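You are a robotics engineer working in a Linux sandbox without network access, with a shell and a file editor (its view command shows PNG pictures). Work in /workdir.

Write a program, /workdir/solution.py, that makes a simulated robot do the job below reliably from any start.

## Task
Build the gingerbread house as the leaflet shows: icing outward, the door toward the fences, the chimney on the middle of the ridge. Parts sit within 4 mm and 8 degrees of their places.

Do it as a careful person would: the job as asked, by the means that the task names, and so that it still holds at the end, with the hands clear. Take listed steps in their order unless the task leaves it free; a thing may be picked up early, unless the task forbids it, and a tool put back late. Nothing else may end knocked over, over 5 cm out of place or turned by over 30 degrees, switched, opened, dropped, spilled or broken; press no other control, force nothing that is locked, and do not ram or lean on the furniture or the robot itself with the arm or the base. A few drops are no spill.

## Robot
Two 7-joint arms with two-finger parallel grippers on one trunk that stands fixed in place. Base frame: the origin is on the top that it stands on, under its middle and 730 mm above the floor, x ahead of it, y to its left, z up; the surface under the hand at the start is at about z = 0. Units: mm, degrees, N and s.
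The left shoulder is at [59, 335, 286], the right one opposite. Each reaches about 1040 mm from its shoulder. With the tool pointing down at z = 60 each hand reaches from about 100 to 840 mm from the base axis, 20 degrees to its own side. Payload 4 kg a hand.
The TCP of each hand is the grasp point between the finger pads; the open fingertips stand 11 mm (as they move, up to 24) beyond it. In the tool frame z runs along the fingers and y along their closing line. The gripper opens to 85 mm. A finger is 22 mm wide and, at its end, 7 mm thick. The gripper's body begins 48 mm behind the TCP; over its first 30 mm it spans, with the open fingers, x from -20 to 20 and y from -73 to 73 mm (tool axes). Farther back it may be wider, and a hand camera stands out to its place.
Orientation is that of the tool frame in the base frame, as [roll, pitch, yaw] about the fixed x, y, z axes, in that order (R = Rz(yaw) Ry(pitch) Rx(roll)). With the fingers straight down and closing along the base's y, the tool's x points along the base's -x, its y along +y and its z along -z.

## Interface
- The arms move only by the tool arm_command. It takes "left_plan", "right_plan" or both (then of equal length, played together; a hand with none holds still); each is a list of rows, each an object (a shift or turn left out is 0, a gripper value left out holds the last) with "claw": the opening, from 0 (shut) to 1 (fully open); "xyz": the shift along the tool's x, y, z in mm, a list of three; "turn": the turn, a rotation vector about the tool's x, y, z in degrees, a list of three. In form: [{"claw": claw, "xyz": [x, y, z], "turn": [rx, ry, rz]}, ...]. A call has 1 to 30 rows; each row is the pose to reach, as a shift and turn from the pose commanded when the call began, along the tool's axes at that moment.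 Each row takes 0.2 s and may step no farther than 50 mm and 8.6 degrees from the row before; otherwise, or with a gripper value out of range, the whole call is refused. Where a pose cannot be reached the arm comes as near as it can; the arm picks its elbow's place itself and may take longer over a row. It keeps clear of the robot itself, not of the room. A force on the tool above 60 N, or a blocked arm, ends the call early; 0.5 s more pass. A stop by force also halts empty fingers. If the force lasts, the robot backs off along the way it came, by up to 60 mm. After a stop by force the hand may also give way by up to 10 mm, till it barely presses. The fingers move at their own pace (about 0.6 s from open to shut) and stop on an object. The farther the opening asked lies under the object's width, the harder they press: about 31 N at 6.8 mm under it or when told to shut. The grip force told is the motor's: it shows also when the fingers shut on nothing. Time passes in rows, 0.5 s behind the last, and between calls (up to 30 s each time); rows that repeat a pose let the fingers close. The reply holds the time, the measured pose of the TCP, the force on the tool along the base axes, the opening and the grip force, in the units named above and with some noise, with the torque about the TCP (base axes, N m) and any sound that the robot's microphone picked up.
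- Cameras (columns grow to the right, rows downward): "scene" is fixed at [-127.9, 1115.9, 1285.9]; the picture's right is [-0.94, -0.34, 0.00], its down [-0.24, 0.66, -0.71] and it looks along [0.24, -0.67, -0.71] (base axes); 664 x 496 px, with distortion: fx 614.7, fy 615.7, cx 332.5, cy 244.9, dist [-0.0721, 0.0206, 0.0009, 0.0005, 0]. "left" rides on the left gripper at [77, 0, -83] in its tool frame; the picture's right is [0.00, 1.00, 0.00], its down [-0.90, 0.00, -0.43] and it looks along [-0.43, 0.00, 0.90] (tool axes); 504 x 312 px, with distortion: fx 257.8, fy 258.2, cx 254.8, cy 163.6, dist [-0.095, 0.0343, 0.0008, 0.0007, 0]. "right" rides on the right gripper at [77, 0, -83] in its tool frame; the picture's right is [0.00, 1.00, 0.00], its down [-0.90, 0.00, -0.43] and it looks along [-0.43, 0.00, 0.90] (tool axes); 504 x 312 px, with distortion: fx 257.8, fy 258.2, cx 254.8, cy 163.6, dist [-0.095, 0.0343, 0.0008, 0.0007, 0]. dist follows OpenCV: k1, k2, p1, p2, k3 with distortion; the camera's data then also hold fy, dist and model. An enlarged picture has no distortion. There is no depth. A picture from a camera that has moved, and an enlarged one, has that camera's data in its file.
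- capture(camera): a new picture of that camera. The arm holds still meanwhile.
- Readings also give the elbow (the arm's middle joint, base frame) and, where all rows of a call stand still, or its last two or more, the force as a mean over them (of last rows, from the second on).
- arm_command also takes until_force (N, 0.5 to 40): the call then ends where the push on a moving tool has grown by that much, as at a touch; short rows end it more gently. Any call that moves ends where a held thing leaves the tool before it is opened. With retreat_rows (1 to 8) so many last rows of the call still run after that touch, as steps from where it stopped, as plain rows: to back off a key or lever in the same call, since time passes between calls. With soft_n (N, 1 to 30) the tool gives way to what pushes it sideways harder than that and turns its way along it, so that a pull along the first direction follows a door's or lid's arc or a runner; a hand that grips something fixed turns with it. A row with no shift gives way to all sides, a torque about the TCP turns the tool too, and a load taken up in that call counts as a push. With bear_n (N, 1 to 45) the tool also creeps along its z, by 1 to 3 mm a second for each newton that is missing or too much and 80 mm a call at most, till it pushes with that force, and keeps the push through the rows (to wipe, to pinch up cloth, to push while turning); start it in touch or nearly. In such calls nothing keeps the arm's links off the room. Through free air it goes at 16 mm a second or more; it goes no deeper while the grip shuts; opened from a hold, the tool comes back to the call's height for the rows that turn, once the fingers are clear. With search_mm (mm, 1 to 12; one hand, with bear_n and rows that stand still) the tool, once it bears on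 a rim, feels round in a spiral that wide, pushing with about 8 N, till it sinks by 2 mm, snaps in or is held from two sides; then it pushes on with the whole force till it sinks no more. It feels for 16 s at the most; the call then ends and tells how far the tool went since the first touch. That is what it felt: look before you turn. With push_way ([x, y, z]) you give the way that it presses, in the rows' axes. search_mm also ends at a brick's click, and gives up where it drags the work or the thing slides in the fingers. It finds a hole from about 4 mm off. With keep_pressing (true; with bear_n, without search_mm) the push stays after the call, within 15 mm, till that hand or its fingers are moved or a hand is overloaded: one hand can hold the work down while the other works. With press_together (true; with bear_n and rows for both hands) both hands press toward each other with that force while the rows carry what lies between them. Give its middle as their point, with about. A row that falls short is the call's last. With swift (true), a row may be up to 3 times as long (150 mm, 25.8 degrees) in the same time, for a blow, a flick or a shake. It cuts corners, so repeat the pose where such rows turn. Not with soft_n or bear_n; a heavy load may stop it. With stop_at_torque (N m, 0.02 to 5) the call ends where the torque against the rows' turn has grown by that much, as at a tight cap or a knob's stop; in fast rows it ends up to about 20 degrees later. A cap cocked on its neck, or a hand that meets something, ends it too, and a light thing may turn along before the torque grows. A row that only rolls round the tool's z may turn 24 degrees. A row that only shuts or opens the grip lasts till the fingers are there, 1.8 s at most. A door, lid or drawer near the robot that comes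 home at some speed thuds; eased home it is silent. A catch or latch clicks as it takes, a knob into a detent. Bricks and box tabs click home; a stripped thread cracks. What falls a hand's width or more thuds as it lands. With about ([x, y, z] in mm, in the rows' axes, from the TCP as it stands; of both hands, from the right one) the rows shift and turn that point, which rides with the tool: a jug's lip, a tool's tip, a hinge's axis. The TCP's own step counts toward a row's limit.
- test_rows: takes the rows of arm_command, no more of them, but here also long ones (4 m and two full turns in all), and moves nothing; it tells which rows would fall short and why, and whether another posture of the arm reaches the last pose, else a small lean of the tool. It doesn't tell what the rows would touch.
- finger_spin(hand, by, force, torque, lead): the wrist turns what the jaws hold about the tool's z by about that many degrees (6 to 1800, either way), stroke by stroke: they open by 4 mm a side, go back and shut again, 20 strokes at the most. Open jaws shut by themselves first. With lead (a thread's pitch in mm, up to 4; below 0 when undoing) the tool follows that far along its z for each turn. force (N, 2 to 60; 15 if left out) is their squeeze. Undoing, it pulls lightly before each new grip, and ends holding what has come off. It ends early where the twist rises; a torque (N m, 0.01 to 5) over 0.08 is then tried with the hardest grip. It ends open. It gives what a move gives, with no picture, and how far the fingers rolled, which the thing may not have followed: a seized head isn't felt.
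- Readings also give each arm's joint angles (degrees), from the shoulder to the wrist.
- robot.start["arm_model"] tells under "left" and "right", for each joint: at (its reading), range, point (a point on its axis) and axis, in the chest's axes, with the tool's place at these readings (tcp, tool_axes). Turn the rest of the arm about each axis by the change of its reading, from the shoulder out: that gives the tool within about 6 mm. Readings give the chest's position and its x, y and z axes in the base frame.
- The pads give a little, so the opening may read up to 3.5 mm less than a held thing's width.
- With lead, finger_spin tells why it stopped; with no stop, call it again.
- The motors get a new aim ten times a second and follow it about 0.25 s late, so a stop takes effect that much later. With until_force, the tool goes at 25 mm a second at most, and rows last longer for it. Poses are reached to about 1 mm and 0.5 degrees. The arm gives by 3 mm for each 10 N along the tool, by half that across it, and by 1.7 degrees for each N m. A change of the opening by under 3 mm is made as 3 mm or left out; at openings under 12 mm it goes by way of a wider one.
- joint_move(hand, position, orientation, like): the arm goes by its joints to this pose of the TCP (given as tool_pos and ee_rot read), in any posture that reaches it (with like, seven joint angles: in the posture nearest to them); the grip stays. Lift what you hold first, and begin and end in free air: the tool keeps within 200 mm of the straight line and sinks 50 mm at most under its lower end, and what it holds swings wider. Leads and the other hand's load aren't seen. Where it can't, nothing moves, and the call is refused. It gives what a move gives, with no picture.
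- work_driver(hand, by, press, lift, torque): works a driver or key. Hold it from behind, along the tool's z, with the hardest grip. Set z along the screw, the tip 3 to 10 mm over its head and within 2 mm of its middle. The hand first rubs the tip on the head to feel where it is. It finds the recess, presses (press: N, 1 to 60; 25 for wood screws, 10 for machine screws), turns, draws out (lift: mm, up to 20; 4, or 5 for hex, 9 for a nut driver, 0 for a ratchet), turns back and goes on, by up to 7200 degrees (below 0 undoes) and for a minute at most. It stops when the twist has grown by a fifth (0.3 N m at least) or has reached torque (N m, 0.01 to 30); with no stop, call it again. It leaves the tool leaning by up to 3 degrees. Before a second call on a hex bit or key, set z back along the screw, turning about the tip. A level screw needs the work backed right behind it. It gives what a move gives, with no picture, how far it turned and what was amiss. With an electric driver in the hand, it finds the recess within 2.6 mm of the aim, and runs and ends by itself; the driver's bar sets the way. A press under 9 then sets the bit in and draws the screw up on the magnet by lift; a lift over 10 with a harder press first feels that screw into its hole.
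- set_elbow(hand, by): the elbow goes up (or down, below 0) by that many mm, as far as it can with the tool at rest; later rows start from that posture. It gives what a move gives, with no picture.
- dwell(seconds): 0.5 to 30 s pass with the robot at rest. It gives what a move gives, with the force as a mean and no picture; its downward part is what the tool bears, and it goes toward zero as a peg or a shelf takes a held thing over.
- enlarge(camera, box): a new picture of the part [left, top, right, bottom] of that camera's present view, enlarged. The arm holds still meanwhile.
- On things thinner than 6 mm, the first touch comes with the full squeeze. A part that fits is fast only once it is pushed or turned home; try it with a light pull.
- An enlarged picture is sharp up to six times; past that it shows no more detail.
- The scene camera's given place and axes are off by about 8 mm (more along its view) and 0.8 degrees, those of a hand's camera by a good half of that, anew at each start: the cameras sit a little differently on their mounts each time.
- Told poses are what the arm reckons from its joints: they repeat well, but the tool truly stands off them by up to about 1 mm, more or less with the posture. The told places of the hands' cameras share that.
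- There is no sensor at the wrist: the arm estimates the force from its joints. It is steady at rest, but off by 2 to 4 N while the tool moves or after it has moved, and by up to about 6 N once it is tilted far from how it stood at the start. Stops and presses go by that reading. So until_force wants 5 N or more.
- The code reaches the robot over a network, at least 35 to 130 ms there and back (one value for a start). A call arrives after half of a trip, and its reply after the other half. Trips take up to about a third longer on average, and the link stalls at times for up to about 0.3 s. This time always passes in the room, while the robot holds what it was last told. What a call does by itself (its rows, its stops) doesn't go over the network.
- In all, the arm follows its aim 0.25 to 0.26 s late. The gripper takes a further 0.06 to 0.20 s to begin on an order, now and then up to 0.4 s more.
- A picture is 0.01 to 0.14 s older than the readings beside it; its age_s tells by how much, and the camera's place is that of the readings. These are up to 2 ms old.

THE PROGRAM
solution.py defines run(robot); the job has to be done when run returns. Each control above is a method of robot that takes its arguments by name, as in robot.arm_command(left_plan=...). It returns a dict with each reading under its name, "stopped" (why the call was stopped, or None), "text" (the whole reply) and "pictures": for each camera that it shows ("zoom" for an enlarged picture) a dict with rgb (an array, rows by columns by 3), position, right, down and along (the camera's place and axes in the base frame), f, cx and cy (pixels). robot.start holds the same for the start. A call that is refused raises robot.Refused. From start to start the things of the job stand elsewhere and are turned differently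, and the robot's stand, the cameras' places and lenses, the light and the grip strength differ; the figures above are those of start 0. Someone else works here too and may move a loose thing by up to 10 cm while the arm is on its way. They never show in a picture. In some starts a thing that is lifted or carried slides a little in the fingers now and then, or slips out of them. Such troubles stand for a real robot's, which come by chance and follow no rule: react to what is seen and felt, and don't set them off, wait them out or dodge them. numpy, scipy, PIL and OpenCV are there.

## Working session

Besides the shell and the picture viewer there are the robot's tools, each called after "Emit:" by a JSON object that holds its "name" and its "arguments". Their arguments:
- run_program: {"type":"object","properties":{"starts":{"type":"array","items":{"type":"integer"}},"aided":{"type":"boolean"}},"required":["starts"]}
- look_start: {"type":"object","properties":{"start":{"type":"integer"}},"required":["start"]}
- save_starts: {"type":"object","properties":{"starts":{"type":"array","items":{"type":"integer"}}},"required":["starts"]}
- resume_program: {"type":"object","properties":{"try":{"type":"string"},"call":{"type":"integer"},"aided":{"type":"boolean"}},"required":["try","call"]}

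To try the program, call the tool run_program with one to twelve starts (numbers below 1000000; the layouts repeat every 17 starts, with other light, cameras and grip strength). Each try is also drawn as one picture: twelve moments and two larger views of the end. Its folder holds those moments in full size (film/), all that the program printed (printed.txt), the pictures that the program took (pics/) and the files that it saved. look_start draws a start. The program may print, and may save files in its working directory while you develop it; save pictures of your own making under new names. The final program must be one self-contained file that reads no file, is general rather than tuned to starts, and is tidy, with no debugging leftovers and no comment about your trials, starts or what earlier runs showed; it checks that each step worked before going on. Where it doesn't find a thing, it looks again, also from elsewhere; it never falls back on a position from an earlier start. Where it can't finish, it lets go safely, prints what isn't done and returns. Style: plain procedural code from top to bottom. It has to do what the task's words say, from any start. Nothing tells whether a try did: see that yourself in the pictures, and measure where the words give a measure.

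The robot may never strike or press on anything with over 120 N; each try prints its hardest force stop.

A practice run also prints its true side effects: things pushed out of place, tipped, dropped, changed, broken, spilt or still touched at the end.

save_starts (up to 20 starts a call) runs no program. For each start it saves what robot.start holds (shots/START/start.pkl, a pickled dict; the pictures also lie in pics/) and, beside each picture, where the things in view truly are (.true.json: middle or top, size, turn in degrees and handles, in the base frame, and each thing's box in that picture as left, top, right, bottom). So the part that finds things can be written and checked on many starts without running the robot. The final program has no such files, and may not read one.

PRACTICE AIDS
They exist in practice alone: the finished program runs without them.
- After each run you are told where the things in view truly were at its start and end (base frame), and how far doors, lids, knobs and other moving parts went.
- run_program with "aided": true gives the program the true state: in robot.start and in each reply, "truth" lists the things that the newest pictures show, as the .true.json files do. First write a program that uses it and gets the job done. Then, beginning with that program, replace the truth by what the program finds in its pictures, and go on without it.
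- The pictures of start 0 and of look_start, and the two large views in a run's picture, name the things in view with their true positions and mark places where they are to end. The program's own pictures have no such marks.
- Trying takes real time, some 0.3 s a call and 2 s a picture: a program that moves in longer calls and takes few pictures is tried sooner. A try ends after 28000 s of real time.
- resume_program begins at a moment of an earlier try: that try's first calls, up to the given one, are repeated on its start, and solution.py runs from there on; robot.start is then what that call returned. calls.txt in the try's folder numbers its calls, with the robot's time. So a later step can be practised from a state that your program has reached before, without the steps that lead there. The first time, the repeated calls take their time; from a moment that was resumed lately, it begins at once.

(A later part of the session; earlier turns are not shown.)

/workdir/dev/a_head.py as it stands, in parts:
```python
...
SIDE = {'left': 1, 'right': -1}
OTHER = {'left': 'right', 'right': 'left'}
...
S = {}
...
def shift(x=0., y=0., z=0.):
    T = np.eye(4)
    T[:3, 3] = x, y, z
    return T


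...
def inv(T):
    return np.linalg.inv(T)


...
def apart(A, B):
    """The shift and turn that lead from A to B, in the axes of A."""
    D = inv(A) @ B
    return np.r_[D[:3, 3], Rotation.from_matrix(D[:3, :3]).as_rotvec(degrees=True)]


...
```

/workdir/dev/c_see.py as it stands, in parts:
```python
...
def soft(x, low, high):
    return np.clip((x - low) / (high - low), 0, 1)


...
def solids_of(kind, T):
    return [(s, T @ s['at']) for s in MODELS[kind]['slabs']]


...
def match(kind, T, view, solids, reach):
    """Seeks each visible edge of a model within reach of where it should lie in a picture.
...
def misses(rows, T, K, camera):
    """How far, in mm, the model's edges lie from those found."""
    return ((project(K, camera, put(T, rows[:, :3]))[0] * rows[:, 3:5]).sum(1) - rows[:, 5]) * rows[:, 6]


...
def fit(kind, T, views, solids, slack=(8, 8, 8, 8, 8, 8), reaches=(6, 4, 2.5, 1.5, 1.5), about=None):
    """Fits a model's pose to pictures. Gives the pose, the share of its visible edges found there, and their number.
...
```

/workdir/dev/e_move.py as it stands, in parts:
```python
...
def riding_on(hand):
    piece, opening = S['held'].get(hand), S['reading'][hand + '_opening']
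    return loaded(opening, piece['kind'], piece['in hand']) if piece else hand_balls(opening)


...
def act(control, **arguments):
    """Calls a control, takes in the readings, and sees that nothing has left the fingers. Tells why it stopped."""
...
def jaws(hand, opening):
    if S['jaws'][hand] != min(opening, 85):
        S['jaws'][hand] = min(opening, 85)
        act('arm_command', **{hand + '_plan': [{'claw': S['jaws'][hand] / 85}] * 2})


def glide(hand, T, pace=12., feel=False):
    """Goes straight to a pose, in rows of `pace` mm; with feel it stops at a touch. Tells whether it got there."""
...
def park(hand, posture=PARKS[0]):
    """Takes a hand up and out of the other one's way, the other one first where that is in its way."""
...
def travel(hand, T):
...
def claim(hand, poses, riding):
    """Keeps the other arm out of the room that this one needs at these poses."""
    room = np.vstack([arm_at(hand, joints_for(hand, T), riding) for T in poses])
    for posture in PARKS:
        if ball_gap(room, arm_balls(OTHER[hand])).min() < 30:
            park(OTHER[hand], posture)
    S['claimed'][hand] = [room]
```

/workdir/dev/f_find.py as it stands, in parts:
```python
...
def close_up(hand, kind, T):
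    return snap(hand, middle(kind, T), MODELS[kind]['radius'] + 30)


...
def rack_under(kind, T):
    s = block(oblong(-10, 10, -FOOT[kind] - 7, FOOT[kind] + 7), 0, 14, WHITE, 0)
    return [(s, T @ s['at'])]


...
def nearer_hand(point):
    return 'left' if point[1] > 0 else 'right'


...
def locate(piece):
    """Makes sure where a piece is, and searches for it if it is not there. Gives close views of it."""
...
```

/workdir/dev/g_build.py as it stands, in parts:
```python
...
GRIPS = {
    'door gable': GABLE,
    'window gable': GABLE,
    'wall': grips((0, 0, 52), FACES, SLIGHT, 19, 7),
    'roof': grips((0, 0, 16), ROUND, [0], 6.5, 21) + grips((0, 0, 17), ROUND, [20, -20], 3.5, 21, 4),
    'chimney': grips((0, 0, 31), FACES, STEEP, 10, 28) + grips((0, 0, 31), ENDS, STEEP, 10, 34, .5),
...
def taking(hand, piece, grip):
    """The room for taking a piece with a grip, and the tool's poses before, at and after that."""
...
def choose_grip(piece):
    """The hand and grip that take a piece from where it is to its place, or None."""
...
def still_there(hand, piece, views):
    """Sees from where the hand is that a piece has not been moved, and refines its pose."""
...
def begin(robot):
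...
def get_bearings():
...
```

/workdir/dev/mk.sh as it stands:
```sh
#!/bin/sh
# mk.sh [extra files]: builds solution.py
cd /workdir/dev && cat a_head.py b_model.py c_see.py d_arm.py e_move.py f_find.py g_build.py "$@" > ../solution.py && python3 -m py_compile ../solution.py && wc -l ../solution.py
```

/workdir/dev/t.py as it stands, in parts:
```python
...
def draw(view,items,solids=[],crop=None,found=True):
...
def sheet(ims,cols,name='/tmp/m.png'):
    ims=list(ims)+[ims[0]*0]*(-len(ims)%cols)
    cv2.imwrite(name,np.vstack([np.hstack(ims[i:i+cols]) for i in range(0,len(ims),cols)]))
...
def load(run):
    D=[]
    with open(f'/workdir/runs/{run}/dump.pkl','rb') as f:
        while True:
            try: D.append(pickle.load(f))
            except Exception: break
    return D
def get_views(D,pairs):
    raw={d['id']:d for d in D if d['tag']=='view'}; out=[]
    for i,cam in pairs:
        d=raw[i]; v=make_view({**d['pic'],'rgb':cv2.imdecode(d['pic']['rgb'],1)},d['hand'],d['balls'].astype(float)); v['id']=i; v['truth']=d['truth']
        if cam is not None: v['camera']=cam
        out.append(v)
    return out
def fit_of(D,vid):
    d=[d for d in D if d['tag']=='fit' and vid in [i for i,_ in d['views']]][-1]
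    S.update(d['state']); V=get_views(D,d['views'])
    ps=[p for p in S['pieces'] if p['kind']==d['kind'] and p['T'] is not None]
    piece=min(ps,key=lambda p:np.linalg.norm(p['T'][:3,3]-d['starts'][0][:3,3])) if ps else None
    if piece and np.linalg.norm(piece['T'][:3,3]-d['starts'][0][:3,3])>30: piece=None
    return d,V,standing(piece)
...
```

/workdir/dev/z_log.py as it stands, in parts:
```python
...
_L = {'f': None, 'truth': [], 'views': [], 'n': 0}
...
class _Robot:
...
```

```bash
cd /workdir/dev; python3 - <<'E'
exec(open('t.py').read())
D=load('012_start1'); ims=[]
for vid in (122,180,205):
    d,V,sol=fit_of(D,vid); Tt=d['about']; kind=d['kind']; best=None
    for k in (1,.97,.94,.91,.88,.85,.82):
        Sc=Tt@np.diag([1,k,1,1])@inv(Tt)
        T,sh,n=fit(kind,Sc@d['starts'][0],V,sol,(4,1.5,5,2,8,2),about=Tt)
        print(vid,k,'%.2f'%sh,n,end=' | ')
        if best is None or sh>best[0]: best=sh,T
    print()
    for v in V: ims.append(draw(v,[(kind,best[1])],sol,460))
sheet([ims[i] for i in (0,2,4,1,3,5)],3)
E
```

```text
122 1 0.54 606 | 122 0.97 0.56 611 | 122 0.94 0.66 606 | 122 0.91 0.81 605 | 122 0.88 0.65 604 | 122 0.85 0.54 597 | 122 0.82 0.37 605 | 
180 1 0.60 388 | 180 0.97 0.64 385 | 180 0.94 0.77 382 | 180 0.91 0.80 377 | 180 0.88 0.65 368 | 180 0.85 0.57 368 | 180 0.82 0.51 371 | 
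205 1 0.57 175 | 205 0.97 0.58 177 | 205 0.94 0.65 175 | 205 0.91 0.66 178 | 205 0.88 0.64 174 | 205 0.85 0.53 176 | 205 0.82 0.50 174 | 
```

View /tmp/m.png

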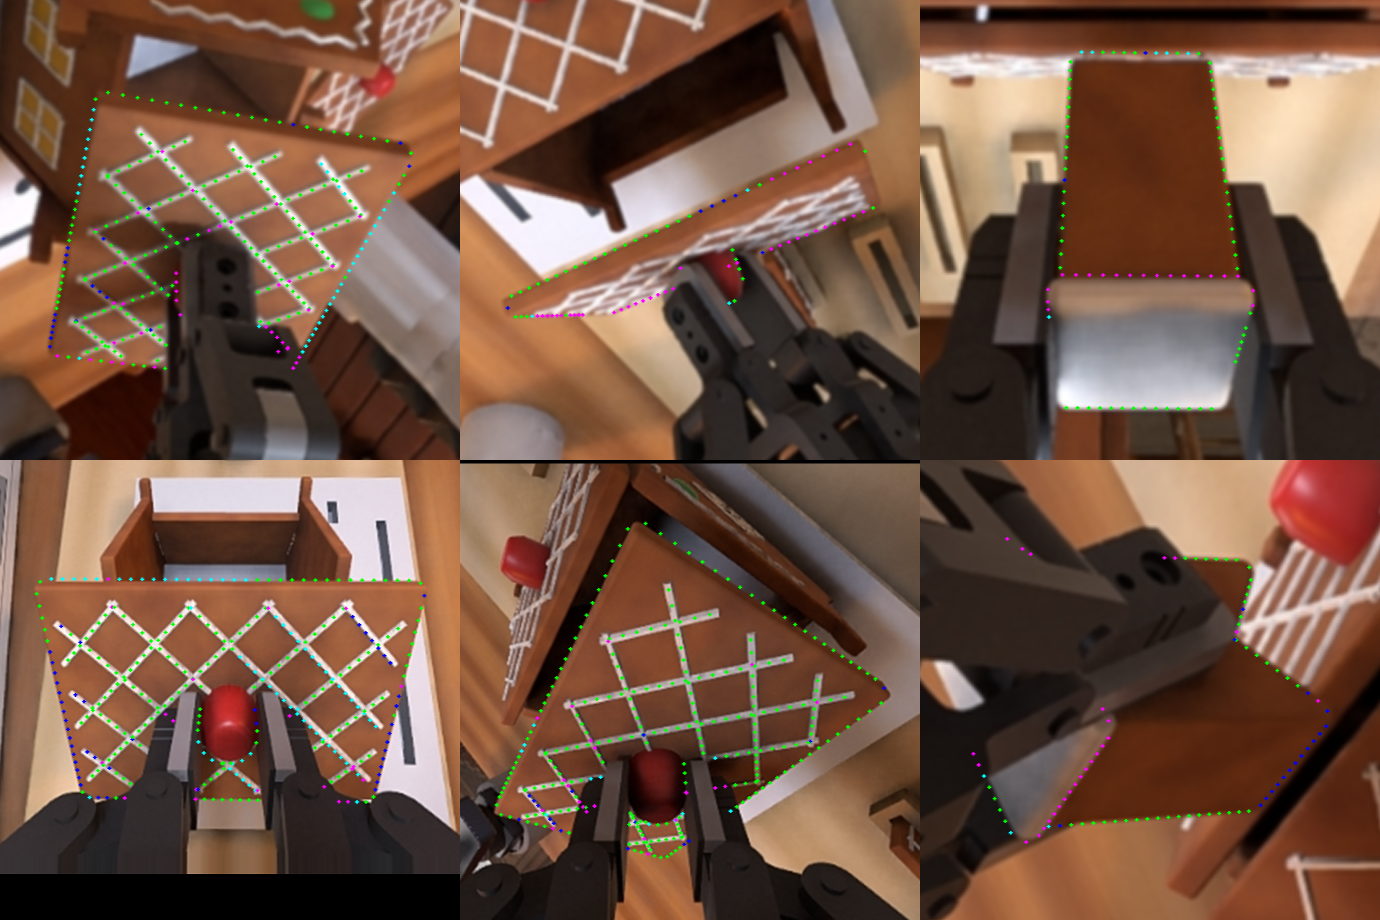

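```bash
cd /workdir/dev; cat > x1.py <<'E'

def run(robot):
    robot=_Robot(robot); begin(robot); get_bearings()
    for name,under in (('door gable',(0,.5,1,1.5,2,1,3,1,4,1)),('left wall',(0,.5,1,1.5,2,1,3,1,4,1)),('left roof',(0,1,2,3,4,1,5,1,7,1)),('chimney',(-1,0,1,2,3,4,1,6,1)),('left fir',(0,1,2,1,3,1,4,1)),('lamp',(0,1,2,3,1,5,1))):
        piece=[p for p in S['pieces'] if p['name']==name][0]
        try:
            views=locate(piece); hand,grip=choose_grip(piece)
            before,at,after=taking(hand,piece,grip)[1]; w=grip['width']
            jaws(hand,w+16); claim(hand,[before,at,after],riding_on(hand)); travel(hand,before); still_there(hand,piece,views)
            at=piece['T']@grip['pose']; before=at@shift(z=apart(at,before)[2]); glide(hand,before); glide(hand,at,4,True)
            out=[]; close_up(hand,piece['kind'],piece['T'])
            for u in under:
                jaws(hand,w-u); a=S['reading'][hand+'_opening'],S['reading'][hand+'_grasp_force']
                close_up(hand,piece['kind'],piece['T'])
                act('dwell',seconds=1); out.append('%.1f>%.1f/%.1fN(%.1f/%.1f)'%(w-u,*a,S['reading'][hand+'_opening'],S['reading'][hand+'_grasp_force']))
                jaws(hand,w+8)
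            close_up(hand,piece['kind'],piece['T'])
            print(name,hand,'v%d'%(len(_L['views'])-1),' '.join(out))
            jaws(hand,w+16); glide(hand,before)
        except Exception as e: print(name,repr(e))
        S['claimed']={h:[] for h in SIDE}
E
./mk.sh z_log.py x1.py
```

```text
1521 ../solution.py
```

Emit:
{"name": "run_program", "arguments": {"starts": [1,4], "aided": true}}

```text
start 1: the program ran to its end; ended at 456 s after 342 calls; force stops 0; side effects: none; picture: runs/013_start1/film.png
truly, at the start (base frame, mm): door gable middle [470.0, 240.0, 76.0], turned -90.0 degrees; window gable middle [472.0, -300.0, 76.0], turned -90.0 degrees; gingerbread wall middle [412.0, 230.0, 49.0], turned -90.0 degrees; gingerbread wall middle [412.0, -290.0, 49.0], turned -90.0 degrees; gingerbread fir middle [357.0, 290.0, 53.0], turned -90.0 degrees; gingerbread fir middle [357.0, -350.0, 53.0], turned -90.0 degrees; gingerbread fence middle [357.0, 180.0, 32.0], turned -90.0 degrees; gingerbread fence middle [357.0, -240.0, 32.0], turned -90.0 degrees; gingerbread roof middle [260.0, 180.0, 25.0], turned 85.0 degrees; gingerbread roof middle [222.0, -282.0, 25.0], turned -125.0 degrees; gingerbread chimney middle [359.0, 350.0, 36.0], turned -33.0 degrees; candy lamp middle [267.0, -385.0, 50.0], turned -90.0 degrees; red t-shirt middle [669.0, -317.0, 31.0], its own corners (two of the hem, then the upper outer ends) [[646.0, -346.0, 1.0], [654.0, -282.0, 1.0], [646.0, -230.0, 6.0], [707.0, -356.0, 1.0]], the middle of its top edge [681.0, -296.0, 58.0], 19% lying open; gingerbread leaflet middle [638.0, -24.0, 133.0], turned -85.0 degrees; slotted base middle [332.0, -30.0, 23.0], turned -90.0 degrees; pastry board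 middle [357.0, -30.0, 13.0], turned -90.0 degrees
truly, at the end (base frame, mm): door gable middle [470.0, 240.0, 76.0], turned -90.0 degrees; window gable middle [472.0, -300.0, 76.0], turned -90.0 degrees; gingerbread wall middle [412.0, 230.0, 49.0], turned -90.0 degrees; gingerbread wall middle [412.0, -290.0, 49.0], turned -90.0 degrees; gingerbread fir middle [357.0, 290.0, 53.0], turned -91.0 degrees; gingerbread fir middle [357.0, -350.0, 53.0], turned -90.0 degrees; gingerbread fence middle [357.0, 180.0, 32.0], turned -90.0 degrees; gingerbread fence middle [357.0, -240.0, 32.0], turned -90.0 degrees; gingerbread roof middle [258.0, 179.0, 25.0], turned 85.0 degrees; gingerbread roof middle [222.0, -282.0, 25.0], turned -125.0 degrees; gingerbread chimney middle [359.0, 350.0, 36.0], turned -33.0 degrees; candy lamp middle [267.0, -385.0, 50.0], turned -88.0 degrees; spider plant middle [590.0, 636.0, 376.0], turned -90.0 degrees; slotted base middle [332.0, -30.0, 23.0], turned -90.0 degrees; pastry board middle [357.0, -30.0, 13.0], turned -90.0 degrees; red t-shirt middle [669.0, -317.0, 31.0], its own corners (two of the hem, then the upper outer ends) [[646.0, -346.0, 1.0], [654.0, -282.0, 1.0], [646.0, -230.0, 6.0], [707.0, -356.0, 1.0]], the middle of its top edge [681.0, -296.0, 58.0], 19% lying open
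truly, parts that move: top right linen drawer slides from 0 (shut) to 304 (open) mm: 0 at the start, 0 to 0 on the way, 0 at the end
door gable left v37 7.0>6.9/1.1N(6.9/1.8) 6.5>6.9/2.6N(6.9/3.0) 6.0>6.9/3.2N(6.9/2.8) 5.5>6.9/3.1N(6.9/3.5) 5.0>6.0/22.0N(6.0/22.3) 6.0>6.3/1.0N(6.3/1.5) 4.0>6.3/7.4N(6.3/7.7) 6.0>6.3/0.7N(6.3/0.7) 3.0>6.0/25.7N(6.0/25.4) 6.0>6.3/0.3N(6.3/1.0)
left wall left v51 7.0>7.2/0.0N(7.2/0.1) 6.5>6.9/1.2N(6.9/1.0) 6.0>6.9/2.3N(6.9/2.7) 5.5>6.9/3.2N(6.9/3.0) 5.0>6.0/21.6N(6.0/22.2) 6.0>6.3/1.0N(6.3/0.5) 4.0>5.7/24.8N(5.7/24.7) 6.0>6.0/0.1N(6.0/0.3) 3.0>5.7/24.4N(5.7/25.0) 6.0>6.0/0.0N(6.0/0.2)
left roof right v66 21.0>20.7/0.0N(20.7/0.4) 20.0>20.7/1.5N(20.7/1.0) 19.0>20.4/10.1N(20.4/4.1) 18.0>20.1/7.8N(20.1/7.5) 17.0>20.1/9.9N(20.1/10.0) 20.0>20.7/0.9N(20.7/1.1) 16.0>19.5/13.6N(19.5/13.0) 20.0>20.7/2.0N(20.7/1.5) 14.0>19.5/16.6N(19.5/16.4) 20.0>20.4/2.3N(20.4/1.5)
chimney left v80 29.0>28.8/0.0N(28.8/0.1) 28.0>28.5/1.1N(28.5/1.1) 27.0>27.9/2.8N(27.9/2.7) 26.0>27.6/4.2N(27.6/4.1) 25.0>27.3/7.5N(27.3/7.3) 24.0>27.3/9.6N(27.3/10.2) 27.0>27.9/2.4N(27.9/2.3) 22.0>26.7/15.1N(26.7/15.2) 27.0>27.9/1.9N(27.9/2.2)
left fir left v92 7.0>6.9/1.5N(6.9/1.3) 6.0>6.9/2.8N(6.9/2.6) 5.0>5.7/21.7N(5.7/21.8) 6.0>6.0/0.4N(6.0/0.5) 4.0>5.1/25.0N(5.1/24.8) 6.0>6.0/0.1N(6.0/0.1) 3.0>5.1/24.3N(5.1/24.9) 6.0>6.0/0.0N(6.0/0.0)
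lamp right v103 17.0>17.1/0.0N(17.1/0.0) 16.0>16.8/0.9N(16.8/0.8) 15.0>16.8/3.6N(16.8/3.6) 14.0>16.8/7.0N(16.8/6.7) 16.0>16.8/1.8N(16.8/2.0) 12.0>16.8/16.2N(16.8/16.4) 16.0>16.8/1.9N(16.8/2.6)

start 4: the program ran to its end; ended at 445 s after 337 calls; force stops 0; side effects: none; picture: runs/013_start4/film.png
truly, at the start (base frame, mm): door gable middle [470.0, 240.0, 76.0], turned -90.0 degrees; window gable middle [472.0, -300.0, 76.0], turned -90.0 degrees; gingerbread wall middle [412.0, 230.0, 49.0], turned -90.0 degrees; gingerbread wall middle [412.0, -290.0, 49.0], turned -90.0 degrees; gingerbread fir middle [357.0, 290.0, 53.0], turned -90.0 degrees; gingerbread fir middle [357.0, -350.0, 53.0], turned -90.0 degrees; gingerbread fence middle [357.0, 180.0, 32.0], turned -90.0 degrees; gingerbread fence middle [357.0, -240.0, 32.0], turned -90.0 degrees; gingerbread roof middle [201.0, 233.0, 24.0], turned -66.0 degrees; gingerbread roof middle [250.0, -274.0, 25.0], turned 45.0 degrees; gingerbread chimney middle [262.0, 356.0, 36.0], turned 165.0 degrees; candy lamp middle [267.0, -385.0, 50.0], turned -90.0 degrees; red t-shirt middle [669.0, -317.0, 31.0], its own corners (two of the hem, then the upper outer ends) [[646.0, -346.0, 1.0], [654.0, -283.0, 1.0], [645.0, -230.0, 5.0], [707.0, -356.0, 1.0]], the middle of its top edge [682.0, -296.0, 58.0], 19% lying open; gingerbread leaflet middle [666.0, -17.0, 133.0], turned -88.0 degrees; slotted base middle [332.0, -30.0, 23.0], turned -90.0 degrees; pastry board middle [357.0, -30.0, 13.0], turned -90.0 degrees
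truly, at the end (base frame, mm): door gable middle [470.0, 240.0, 76.0], turned -90.0 degrees; window gable middle [472.0, -300.0, 76.0], turned -90.0 degrees; gingerbread wall middle [412.0, 230.0, 49.0], turned -90.0 degrees; gingerbread wall middle [412.0, -290.0, 49.0], turned -90.0 degrees; gingerbread fir middle [357.0, 290.0, 53.0], turned -90.0 degrees; gingerbread fir middle [357.0, -350.0, 53.0], turned -90.0 degrees; gingerbread fence middle [357.0, 180.0, 32.0], turned -90.0 degrees; gingerbread fence middle [357.0, -240.0, 32.0], turned -90.0 degrees; gingerbread roof middle [132.0, 244.0, 19.0], turned -72.0 degrees; gingerbread roof middle [250.0, -274.0, 25.0], turned 45.0 degrees; gingerbread chimney middle [262.0, 356.0, 36.0], turned 165.0 degrees; candy lamp middle [267.0, -385.0, 50.0], turned -90.0 degrees; spider plant middle [590.0, 636.0, 376.0], turned -90.0 degrees; slotted base middle [332.0, -30.0, 23.0], turned -90.0 degrees; pastry board middle [357.0, -30.0, 13.0], turned -90.0 degrees; red t-shirt middle [669.0, -317.0, 31.0], its own corners (two of the hem, then the upper outer ends) [[646.0, -346.0, 1.0], [654.0, -283.0, 1.0], [645.0, -230.0, 5.0], [707.0, -356.0, 1.0]], the middle of its top edge [682.0, -296.0, 58.0], 19% lying open
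truly, parts that move: top right linen drawer slides from 0 (shut) to 304 (open) mm: 0 at the start, 0 to 0 on the way, 0 at the end
door gable left v37 7.0>7.6/0.2N(7.6/0.0) 6.5>7.2/0.0N(7.2/0.1) 6.0>6.8/2.2N(6.8/1.7) 5.5>6.8/3.8N(6.8/3.5) 5.0>6.8/4.4N(6.8/4.3) 6.0>6.8/5.2N(6.8/5.3) 4.0>6.8/10.7N(6.8/10.6) 6.0>6.8/1.7N(6.8/1.4) 3.0>6.0/32.6N(6.0/31.9) 6.0>6.4/0.6N(6.4/1.1)
left wall left v51 7.0>7.6/0.1N(7.6/0.0) 6.5>6.8/0.3N(6.8/0.3) 6.0>6.8/2.8N(6.8/2.0) 5.5>6.8/3.7N(6.8/4.0) 5.0>6.8/4.6N(6.8/4.7) 6.0>6.8/0.4N(6.8/0.2) 4.0>6.8/7.5N(6.8/7.3) 6.0>6.8/0.8N(6.8/1.1) 3.0>4.8/31.8N(4.4/30.9) 6.0>6.0/0.0N(6.0/0.0)
left roof right v66 21.0>21.2/0.0N(21.2/0.0) 20.0>20.0/0.0N(20.0/0.1) 19.0>19.2/0.1N(19.2/0.1) 18.0>18.0/0.1N(18.0/0.0) 17.0>17.2/0.0N(17.2/0.0) 20.0>20.0/0.1N(20.0/0.1) 16.0>16.0/0.1N(16.0/0.0) 20.0>20.0/0.1N(20.0/0.1) 14.0>14.0/0.1N(14.0/0.0) 20.0>20.0/0.1N(20.0/0.1)
chimney left v80 29.0>28.8/0.0N(28.8/0.0) 28.0>28.4/0.8N(28.4/0.8) 27.0>28.0/2.6N(28.0/2.3) 26.0>27.6/5.2N(27.6/4.8) 25.0>27.6/5.9N(27.6/6.3) 24.0>27.2/9.1N(27.2/9.4) 27.0>28.0/3.8N(28.0/3.2) 22.0>26.8/15.4N(26.8/15.6) 27.0>28.0/2.1N(28.0/2.4)
left fir left v92 7.0>6.8/1.5N(6.8/1.6) 6.0>6.8/3.3N(6.8/3.5) 5.0>6.8/4.7N(6.8/4.6) 6.0>6.8/0.0N(6.8/0.0) 4.0>6.8/7.3N(6.8/7.4) 6.0>6.8/1.3N(6.8/0.9) 3.0>5.6/32.5N(5.2/32.2) 6.0>6.0/0.0N(6.0/0.1)
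lamp right v103 17.0>16.8/0.2N(16.8/0.8) 16.0>16.8/2.1N(16.8/2.1) 15.0>16.8/4.6N(16.8/4.9) 14.0>16.8/6.7N(16.8/6.6) 16.0>16.8/1.7N(16.8/1.8) 12.0>16.8/14.1N(16.8/13.6) 16.0>16.8/2.6N(16.8/2.1)
```

```bash
cd /workdir/dev; python3 - <<'E'
exec(open('t.py').read())
for run,sets in (('013_start1',(('door gable',37,9),('wall',51,9),('roof',66,9),('chimney',80,8))),('013_start4',(('wall',51,9),('chimney',80,8)))):
  D=load(run)
  for kind,last,n in sets:
    d=[d for d in D if d['tag']=='fit' and d['kind']==kind][0]; S.update(d['state']); T0=d['T']; out=[]
    for vid in range(last-n-1,last+1):
        v=get_views(D,[(vid,None)])[0]; Tt=v['told']@inv(S['eye'][v['hand']]); res=[]
        if vid==last-n-1: T0=fit(kind,T0,[v],[],(2,2,1,1,1,1))[0]
        for k in (np.arange(.9,1.03,.01) if kind in('roof','chimney') else np.arange(.6,1.1,.03)):
            Sc=Tt@np.diag([1,k,1,1])@inv(Tt)
            T,sh,c=fit(kind,Sc@T0,[v],[],(.5,1,.3,.3,.3,.5),(2.5,1.5),about=Tt)
            rows=match(kind,T,v,[],1.5); e=misses(rows,T,v['K'],v['camera'])
            res.append((np.mean(soft(rows[:,7],0,.3)*np.exp(-(e/.4)**2)),k))
        out.append('%.2f'%max(res)[1])
    print(run,kind,out)
E
```

```text
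013_start1 door gable ['0.99', '0.93', '0.81', '0.81', '0.87', '0.93', '0.90', '0.90', '0.84', '0.87', '0.81']
013_start1 wall ['0.99', '0.87', '0.87', '0.90', '0.72', '0.78', '0.66', '0.69', '0.72', '0.81', '0.75']
013_start1 roof ['1.00', '0.99', '0.97', '0.96', '0.95', '1.00', '0.95', '0.99', '0.94', '0.99', '1.00']
013_start1 chimney ['1.01', '1.00', '1.00', '0.98', '0.97', '0.96', '1.00', '0.95', '0.99', '1.01']
013_start4 wall ['0.99', '0.96', '0.96', '0.93', '0.96', '0.99', '0.93', '0.96', '0.66', '0.69', '0.66']
013_start4 chimney ['1.01', '1.00', '0.99', '0.98', '0.97', '0.96', '0.98', '0.95', '0.99', '1.00']
```

```bash
cd /workdir/dev; cat > x0.py <<'E'

def from_truth(robot):
    begin(robot); tr=robot.start['truth']; c=[t for t in tr if t['name']=='slotted base'][0]['centre']
    B=S['base']=shift(c[0],c[1],34); S['fixed']=solids_of('base',B); S['unseen']=False
    rel={'door gable':(140,270),'window gable':(140,-270),'left wall':(80,260),'right wall':(80,-260),'left fir':(25,320),'right fir':(25,-320),'left fence':(25,210),'right fence':(25,-210),'lamp':(-65,-355)}
    for p in S['pieces']:
        if p['name'] in rel: p['T']=B@shift(*rel[p['name']],-22); S['fixed']+=rack_under(p['kind'],p['T'])
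    return {p['name']:p for p in S['pieces']}
E
cat > x2.py <<'E'

def run(robot):
    robot=_Robot(robot); P=from_truth(robot)
    plans={'left fir':[6,6],'left wall':[5.5,5.5],'door gable':[12,10,9,8,7,6,5,5],'right fir':[5,5],'right wall':[12,10,9,8,7.5,7,6.5,6,5.5,5,4.5,4,4],'window gable':[12,8.5,8.5,8.5,5.5,5.5]}
    for name,plan in plans.items():
        piece=P[name]; hand=nearer_hand(piece['T'][:3,3]); grip=GRIPS[piece['kind']][0]
        try:
            park(OTHER[hand])
            before,at,after=taking(hand,piece,grip)[1]
            jaws(hand,20); travel(hand,before); glide(hand,at,6); out=[]
            for i in range(7):
                r=act('arm_command',**{hand+'_plan':[{'claw':c/85} for c in plan]}); S['jaws'][hand]=0
                out.append('%.1f/%.0f'%(S['reading'][hand+'_opening'],S['reading'][hand+'_grasp_force']))
                jaws(hand,20)
            print(name,plan[-1],len(plan),' '.join(out)); glide(hand,before)
        except Exception as e: print(name,repr(e))
E
./mk.sh z_log.py x0.py x2.py
```

```text
1524 ../solution.py
```

Emit:
{"name": "run_program", "arguments": {"starts": [1,2,3,6,7], "aided": true}}

```text
start 1: the program ran to its end; ended at 205 s after 112 calls; force stops 0; side effects: none; picture: runs/014_start1/film.png
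truly, at the start (base frame, mm): door gable middle [470.0, 240.0, 76.0], turned -90.0 degrees; window gable middle [472.0, -300.0, 76.0], turned -90.0 degrees; gingerbread wall middle [412.0, 230.0, 49.0], turned -90.0 degrees; gingerbread wall middle [412.0, -290.0, 49.0], turned -90.0 degrees; gingerbread fir middle [357.0, 290.0, 53.0], turned -90.0 degrees; gingerbread fir middle [357.0, -350.0, 53.0], turned -90.0 degrees; gingerbread fence middle [357.0, 180.0, 32.0], turned -90.0 degrees; gingerbread fence middle [357.0, -240.0, 32.0], turned -90.0 degrees; gingerbread roof middle [260.0, 180.0, 25.0], turned 85.0 degrees; gingerbread roof middle [222.0, -282.0, 25.0], turned -125.0 degrees; gingerbread chimney middle [359.0, 350.0, 36.0], turned -33.0 degrees; candy lamp middle [267.0, -385.0, 50.0], turned -90.0 degrees; red t-shirt middle [669.0, -317.0, 31.0], its own corners (two of the hem, then the upper outer ends) [[646.0, -346.0, 1.0], [654.0, -282.0, 1.0], [646.0, -230.0, 6.0], [707.0, -356.0, 1.0]], the middle of its top edge [681.0, -296.0, 58.0], 19% lying open; gingerbread leaflet middle [638.0, -24.0, 133.0], turned -85.0 degrees; slotted base middle [332.0, -30.0, 23.0], turned -90.0 degrees; pastry board middle [357.0, -30.0, 13.0], turned -90.0 degrees
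truly, at the end (base frame, mm): door gable middle [464.0, 240.0, 76.0], turned -90.0 degrees; window gable middle [472.0, -300.0, 76.0], turned -90.0 degrees; gingerbread wall middle [412.0, 230.0, 49.0], turned -90.0 degrees; gingerbread wall middle [411.0, -290.0, 49.0], turned -90.0 degrees; gingerbread fir middle [357.0, 290.0, 53.0], turned -90.0 degrees; gingerbread fir middle [354.0, -350.0, 53.0], turned -90.0 degrees; gingerbread fence middle [357.0, 180.0, 32.0], turned -90.0 degrees; gingerbread fence middle [357.0, -240.0, 32.0], turned -90.0 degrees; gingerbread roof middle [260.0, 180.0, 25.0], turned 85.0 degrees; gingerbread roof middle [222.0, -282.0, 25.0], turned -125.0 degrees; gingerbread chimney middle [359.0, 350.0, 36.0], turned -33.0 degrees; candy lamp middle [267.0, -385.0, 50.0], turned -90.0 degrees; red t-shirt middle [669.0, -317.0, 31.0], its own corners (two of the hem, then the upper outer ends) [[646.0, -346.0, 1.0], [654.0, -282.0, 1.0], [646.0, -230.0, 6.0], [707.0, -356.0, 1.0]], the middle of its top edge [681.0, -296.0, 58.0], 19% lying open; gingerbread leaflet middle [638.0, -24.0, 133.0], turned -85.0 degrees; pastry board middle [357.0, -30.0, 13.0], turned -90.0 degrees; slotted base middle [332.0, -30.0, 23.0], turned -90.0 degrees
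left fir 6 2 6.9/2 6.9/3 6.9/3 6.9/4 6.9/4 6.9/4 6.9/4
left wall 5.5 2 6.9/4 6.9/3 6.9/3 6.9/3 6.9/4 6.9/4 6.9/4
door gable 5 8 6.9/6 6.3/22 6.0/23 6.3/4 6.3/5 6.3/5 6.3/4
right fir 5 2 6.9/5 6.9/4 6.9/4 5.7/22 5.1/25 6.0/0 5.7/5
right wall 4 13 5.7/25 5.7/24 5.7/25 5.7/24 5.7/25 5.7/25 5.7/24
window gable 5.5 6 6.3/21 6.3/22 6.9/3 6.9/4 6.3/23 6.3/23 6.3/23

start 2: the program ran to its end; ended at 210 s after 112 calls; force stops 0; side effects: none; picture: runs/014_start2/film.png
truly, at the start (base frame, mm): door gable middle [470.0, 240.0, 76.0], turned -90.0 degrees; window gable middle [472.0, -300.0, 76.0], turned -90.0 degrees; gingerbread wall middle [412.0, 230.0, 49.0], turned -90.0 degrees; gingerbread wall middle [412.0, -290.0, 49.0], turned -90.0 degrees; gingerbread fir middle [357.0, 290.0, 53.0], turned -90.0 degrees; gingerbread fir middle [357.0, -350.0, 53.0], turned -90.0 degrees; gingerbread fence middle [357.0, 180.0, 32.0], turned -90.0 degrees; gingerbread fence middle [357.0, -240.0, 32.0], turned -90.0 degrees; gingerbread roof middle [260.0, 171.0, 25.0], turned -81.0 degrees; gingerbread roof middle [202.0, -254.0, 24.0], turned 135.0 degrees; gingerbread chimney middle [375.0, 356.0, 36.0], turned -31.0 degrees; candy lamp middle [267.0, -385.0, 50.0], turned -90.0 degrees; gingerbread leaflet middle [654.0, 13.0, 133.0], turned -94.0 degrees; slotted base middle [332.0, -30.0, 23.0], turned -90.0 degrees; pastry board middle [357.0, -30.0, 13.0], turned -90.0 degrees; red t-shirt middle [669.0, -317.0, 31.0], its own corners (two of the hem, then the upper outer ends) [[646.0, -346.0, 1.0], [654.0, -283.0, 1.0], [645.0, -230.0, 1.0], [707.0, -356.0, 1.0]], the middle of its top edge [681.0, -295.0, 58.0], 20% lying open
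truly, at the end (base frame, mm): door gable middle [471.0, 240.0, 76.0], turned -90.0 degrees; window gable middle [471.0, -300.0, 76.0], turned -90.0 degrees; gingerbread wall middle [412.0, 230.0, 49.0], turned -90.0 degrees; gingerbread wall middle [411.0, -291.0, 49.0], turned -90.0 degrees; gingerbread fir middle [357.0, 290.0, 53.0], turned -90.0 degrees; gingerbread fir middle [356.0, -350.0, 53.0], turned -90.0 degrees; gingerbread fence middle [357.0, 180.0, 32.0], turned -90.0 degrees; gingerbread fence middle [357.0, -240.0, 32.0], turned -90.0 degrees; gingerbread roof middle [260.0, 171.0, 25.0], turned -81.0 degrees; gingerbread roof middle [201.0, -254.0, 24.0], turned 135.0 degrees; gingerbread chimney middle [375.0, 356.0, 36.0], turned -31.0 degrees; candy lamp middle [267.0, -385.0, 50.0], turned -90.0 degrees; red t-shirt middle [669.0, -317.0, 31.0], its own corners (two of the hem, then the upper outer ends) [[646.0, -346.0, 1.0], [654.0, -283.0, 1.0], [645.0, -230.0, 1.0], [707.0, -356.0, 1.0]], the middle of its top edge [681.0, -295.0, 58.0], 20% lying open; pastry board middle [357.0, -30.0, 13.0], turned -90.0 degrees; slotted base middle [332.0, -30.0, 23.0], turned -90.0 degrees; spider plant middle [590.0, 636.0, 376.0], turned -90.0 degrees
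truly, parts that move: top right linen drawer slides from 0 (shut) to 304 (open) mm: 0 at the start, 0 to 0 on the way, 0 at the end
left fir 6 2 6.8/2 6.8/3 6.8/3 6.8/3 6.8/3 6.8/4 6.8/3
left wall 5.5 2 6.8/4 6.8/3 6.8/3 6.8/3 6.8/4 6.8/3 6.8/3
door gable 5 8 6.8/5 6.8/5 6.8/5 6.5/19 6.8/6 6.8/4 6.8/5
right fir 5 2 6.8/6 6.8/4 6.5/20 6.8/6 6.8/4 6.5/21 6.5/20
right wall 4 13 6.5/23 6.8/10 6.5/20 6.5/20 6.5/20 6.5/20 6.5/20
window gable 5.5 6 6.5/21 6.5/20 6.5/21 6.5/20 6.5/21 6.5/20 6.5/20

start 3: the program ran to its end; ended at 212 s after 112 calls; force stops 0; side effects: none; picture: runs/014_start3/film.png
truly, at the start (base frame, mm): door gable middle [470.0, 240.0, 76.0], turned -90.0 degrees; window gable middle [472.0, -300.0, 76.0], turned -90.0 degrees; gingerbread wall middle [412.0, 230.0, 49.0], turned -90.0 degrees; gingerbread wall middle [412.0, -290.0, 49.0], turned -90.0 degrees; gingerbread fir middle [357.0, 290.0, 53.0], turned -90.0 degrees; gingerbread fir middle [357.0, -350.0, 53.0], turned -90.0 degrees; gingerbread fence middle [357.0, 180.0, 32.0], turned -90.0 degrees; gingerbread fence middle [357.0, -240.0, 32.0], turned -90.0 degrees; gingerbread roof middle [212.0, 216.0, 25.0], turned 158.0 degrees; gingerbread roof middle [230.0, -267.0, 25.0], turned -110.0 degrees; gingerbread chimney middle [357.0, 361.0, 36.0], turned 62.0 degrees; slotted base middle [332.0, -30.0, 23.0], turned -90.0 degrees; gingerbread leaflet middle [649.0, -31.0, 133.0], turned -88.0 degrees; pastry board middle [357.0, -30.0, 13.0], turned -90.0 degrees; red t-shirt middle [669.0, -317.0, 31.0], its own corners (two of the hem, then the upper outer ends) [[646.0, -346.0, 1.0], [654.0, -283.0, 1.0], [645.0, -230.0, 4.0], [707.0, -356.0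, 1.0]], the middle of its top edge [681.0, -296.0, 58.0], 19% lying open
truly, at the end (base frame, mm): door gable middle [470.0, 240.0, 76.0], turned -90.0 degrees; window gable middle [472.0, -300.0, 76.0], turned -90.0 degrees; gingerbread wall middle [412.0, 230.0, 49.0], turned -90.0 degrees; gingerbread wall middle [413.0, -290.0, 49.0], turned -90.0 degrees; gingerbread fir middle [357.0, 290.0, 53.0], turned -90.0 degrees; gingerbread fir middle [357.0, -350.0, 53.0], turned -90.0 degrees; gingerbread fence middle [357.0, 180.0, 32.0], turned -90.0 degrees; gingerbread fence middle [357.0, -240.0, 32.0], turned -90.0 degrees; gingerbread roof middle [212.0, 216.0, 25.0], turned 158.0 degrees; gingerbread roof middle [230.0, -267.0, 25.0], turned -110.0 degrees; gingerbread chimney middle [357.0, 361.0, 36.0], turned 62.0 degrees; candy lamp middle [267.0, -385.0, 50.0], turned -90.0 degrees; red t-shirt middle [669.0, -317.0, 31.0], its own corners (two of the hem, then the upper outer ends) [[646.0, -346.0, 1.0], [654.0, -283.0, 1.0], [645.0, -230.0, 4.0], [707.0, -356.0, 1.0]], the middle of its top edge [681.0, -296.0, 58.0], 19% lying open; folded blue t-shirt middle [546.0, -563.0, 31.0], turned -89.0 degrees; folded yellow t-shirt middle [548.0, -568.0, 10.0], turned -91.0 degrees; gingerbread leaflet middle [649.0, -31.0, 133.0], turned -88.0 degrees
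truly, parts that move: top right linen drawer slides from 0 (shut) to 304 (open) mm: 0 at the start, 0 to 0 on the way, 0 at the end
left fir 6 2 6.8/4 6.8/5 6.8/0 6.8/2 6.8/3 6.8/4 6.8/0
left wall 5.5 2 5.2/26 6.0/0 6.0/0 6.0/0 6.0/0 6.0/0 5.6/0
door gable 5 8 5.6/27 5.6/5 5.6/6 5.6/4 5.6/5 5.6/1 5.6/5
right fir 5 2 6.8/5 6.8/4 6.8/5 6.8/5 6.8/5 6.8/4 6.8/6
right wall 4 13 5.6/26 5.2/30 5.6/4 5.6/4 5.6/5 5.6/5 5.6/5
window gable 5.5 6 5.6/26 6.0/0 6.4/0 6.0/1 6.4/0 6.0/1 6.0/0

start 6: the program ran to its end; ended at 212 s after 112 calls; force stops 0; side effects: none; picture: runs/014_start6/film.png
truly, at the start (base frame, mm): door gable middle [470.0, 240.0, 76.0], turned -90.0 degrees; window gable middle [472.0, -300.0, 76.0], turned -90.0 degrees; gingerbread wall middle [412.0, 230.0, 49.0], turned -90.0 degrees; gingerbread wall middle [412.0, -290.0, 49.0], turned -90.0 degrees; gingerbread fir middle [357.0, 290.0, 53.0], turned -90.0 degrees; gingerbread fir middle [357.0, -350.0, 53.0], turned -90.0 degrees; gingerbread fence middle [357.0, 180.0, 32.0], turned -90.0 degrees; gingerbread fence middle [357.0, -240.0, 32.0], turned -90.0 degrees; gingerbread roof middle [267.0, 205.0, 25.0], turned 0.0 degrees; gingerbread roof middle [212.0, -259.0, 25.0], turned -172.0 degrees; gingerbread chimney middle [302.0, 321.0, 36.0], turned -66.0 degrees; candy lamp middle [267.0, -385.0, 50.0], turned -90.0 degrees; red t-shirt middle [669.0, -317.0, 31.0], its own corners (two of the hem, then the upper outer ends) [[646.0, -346.0, 1.0], [654.0, -283.0, 1.0], [645.0, -230.0, 1.0], [707.0, -356.0, 1.0]], the middle of its top edge [681.0, -295.0, 58.0], 20% lying open; gingerbread leaflet middle [637.0, 102.0, 133.0], turned -96.0 degrees; slotted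 base middle [332.0, -30.0, 23.0], turned -90.0 degrees; pastry board middle [357.0, -30.0, 13.0], turned -90.0 degrees
truly, at the end (base frame, mm): door gable middle [471.0, 240.0, 76.0], turned -90.0 degrees; window gable middle [472.0, -300.0, 76.0], turned -90.0 degrees; gingerbread wall middle [412.0, 230.0, 49.0], turned -90.0 degrees; gingerbread wall middle [412.0, -290.0, 49.0], turned -90.0 degrees; gingerbread fir middle [357.0, 290.0, 53.0], turned -90.0 degrees; gingerbread fir middle [357.0, -350.0, 53.0], turned -90.0 degrees; gingerbread fence middle [357.0, 180.0, 32.0], turned -90.0 degrees; gingerbread fence middle [357.0, -240.0, 32.0], turned -90.0 degrees; gingerbread roof middle [267.0, 205.0, 25.0], turned 0.0 degrees; gingerbread roof middle [212.0, -259.0, 25.0], turned -172.0 degrees; gingerbread chimney middle [302.0, 321.0, 36.0], turned -66.0 degrees; candy lamp middle [267.0, -385.0, 50.0], turned -90.0 degrees; red t-shirt middle [669.0, -317.0, 31.0], its own corners (two of the hem, then the upper outer ends) [[646.0, -346.0, 1.0], [654.0, -283.0, 1.0], [645.0, -230.0, 1.0], [707.0, -356.0, 1.0]], the middle of its top edge [681.0, -295.0, 58.0], 20% lying open; folded blue t-shirt middle [656.0, -523.0, 31.0], turned -89.0 degrees; folded yellow t-shirt middle [659.0, -527.0, 10.0], turned -90.0 degrees; pastry board middle [357.0, -30.0, 13.0], turned -90.0 degrees
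left fir 6 2 6.7/2 6.7/2 6.7/2 6.7/3 6.7/3 6.7/2 6.7/3
left wall 5.5 2 6.7/3 6.7/2 6.7/3 6.7/2 6.7/3 6.7/3 6.7/3
door gable 5 8 6.7/4 6.7/5 6.7/5 6.7/5 6.7/5 6.7/3 6.7/4
right fir 5 2 6.7/4 6.7/3 6.7/3 6.4/19 6.7/5 6.7/4 6.7/3
right wall 4 13 6.4/20 6.4/18 6.4/18 6.4/18 6.4/19 6.4/19 6.7/6
window gable 5.5 6 6.7/2 6.7/4 6.7/3 6.7/3 6.7/2 6.7/2 6.7/3

start 7: the program ran to its end; ended at 205 s after 112 calls; force stops 0; side effects: none; picture: runs/014_start7/film.png
truly, at the start (base frame, mm): door gable middle [470.0, 240.0, 76.0], turned -90.0 degrees; window gable middle [472.0, -300.0, 76.0], turned -90.0 degrees; gingerbread wall middle [412.0, 230.0, 49.0], turned -90.0 degrees; gingerbread wall middle [412.0, -290.0, 49.0], turned -90.0 degrees; gingerbread fir middle [357.0, 290.0, 53.0], turned -90.0 degrees; gingerbread fir middle [357.0, -350.0, 53.0], turned -90.0 degrees; gingerbread fence middle [357.0, 180.0, 32.0], turned -90.0 degrees; gingerbread fence middle [357.0, -240.0, 32.0], turned -90.0 degrees; gingerbread roof middle [214.0, 216.0, 25.0], turned 130.0 degrees; gingerbread roof middle [246.0, -250.0, 25.0], turned 118.0 degrees; gingerbread chimney middle [253.0, 351.0, 36.0], turned -168.0 degrees; red t-shirt middle [669.0, -317.0, 31.0], its own corners (two of the hem, then the upper outer ends) [[646.0, -346.0, 1.0], [654.0, -283.0, 1.0], [645.0, -230.0, 4.0], [707.0, -356.0, 1.0]], the middle of its top edge [681.0, -296.0, 58.0], 19% lying open; slotted base middle [332.0, -30.0, 23.0], turned -90.0 degrees; pastry board middle [357.0, -30.0, 13.0], turned -90.0 degrees; gingerbread leaflet middle [661.0, -37.0, 133.0], turned -87.0 degrees; folded blue t-shirt middle [633.0, -564.0, 31.0], turned -90.0 degrees
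truly, at the end (base frame, mm): door gable middle [482.0, 240.0, 75.0], turned -90.0 degrees; window gable middle [472.0, -300.0, 76.0], turned -90.0 degrees; gingerbread wall middle [412.0, 230.0, 49.0], turned -90.0 degrees; gingerbread wall middle [412.0, -290.0, 49.0], turned -90.0 degrees; gingerbread fir middle [357.0, 290.0, 53.0], turned -90.0 degrees; gingerbread fir middle [357.0, -350.0, 53.0], turned -90.0 degrees; gingerbread fence middle [357.0, 180.0, 32.0], turned -90.0 degrees; gingerbread fence middle [357.0, -240.0, 32.0], turned -90.0 degrees; gingerbread roof middle [214.0, 216.0, 25.0], turned 130.0 degrees; gingerbread roof middle [246.0, -250.0, 25.0], turned 118.0 degrees; gingerbread chimney middle [253.0, 351.0, 36.0], turned -168.0 degrees; candy lamp middle [267.0, -385.0, 50.0], turned -90.0 degrees; red t-shirt middle [669.0, -317.0, 31.0], its own corners (two of the hem, then the upper outer ends) [[646.0, -346.0, 1.0], [654.0, -283.0, 1.0], [645.0, -230.0, 4.0], [707.0, -356.0, 1.0]], the middle of its top edge [681.0, -296.0, 58.0], 19% lying open; gingerbread leaflet middle [661.0, -37.0, 133.0], turned -87.0 degrees; pastry board middle [357.0, -30.0, 13.0], turned -90.0 degrees; slotted base middle [332.0, -30.0, 23.0], turned -90.0 degrees
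truly, parts that move: top right linen drawer slides from 0 (shut) to 304 (open) mm: 0 at the start, 0 to 0 on the way, 0 at the end
left fir 6 2 6.9/0 6.9/2 6.9/4 6.9/5 6.9/0 6.9/3 6.9/3
left wall 5.5 2 6.9/5 6.9/4 6.9/5 6.9/6 6.9/6 6.9/5 6.9/6
door gable 5 8 5.2/29 5.2/6 5.2/4 5.2/4 5.2/5 6.0/0 5.2/6
right fir 5 2 6.9/4 6.9/6 6.9/6 6.9/5 6.9/6 6.9/5 6.9/5
right wall 4 13 6.9/7 5.6/31 5.6/5 5.2/33 5.6/4 5.6/4 5.6/6
window gable 5.5 6 5.2/28 6.0/0 5.6/3 6.4/0 5.6/2 6.0/0 5.6/2
```

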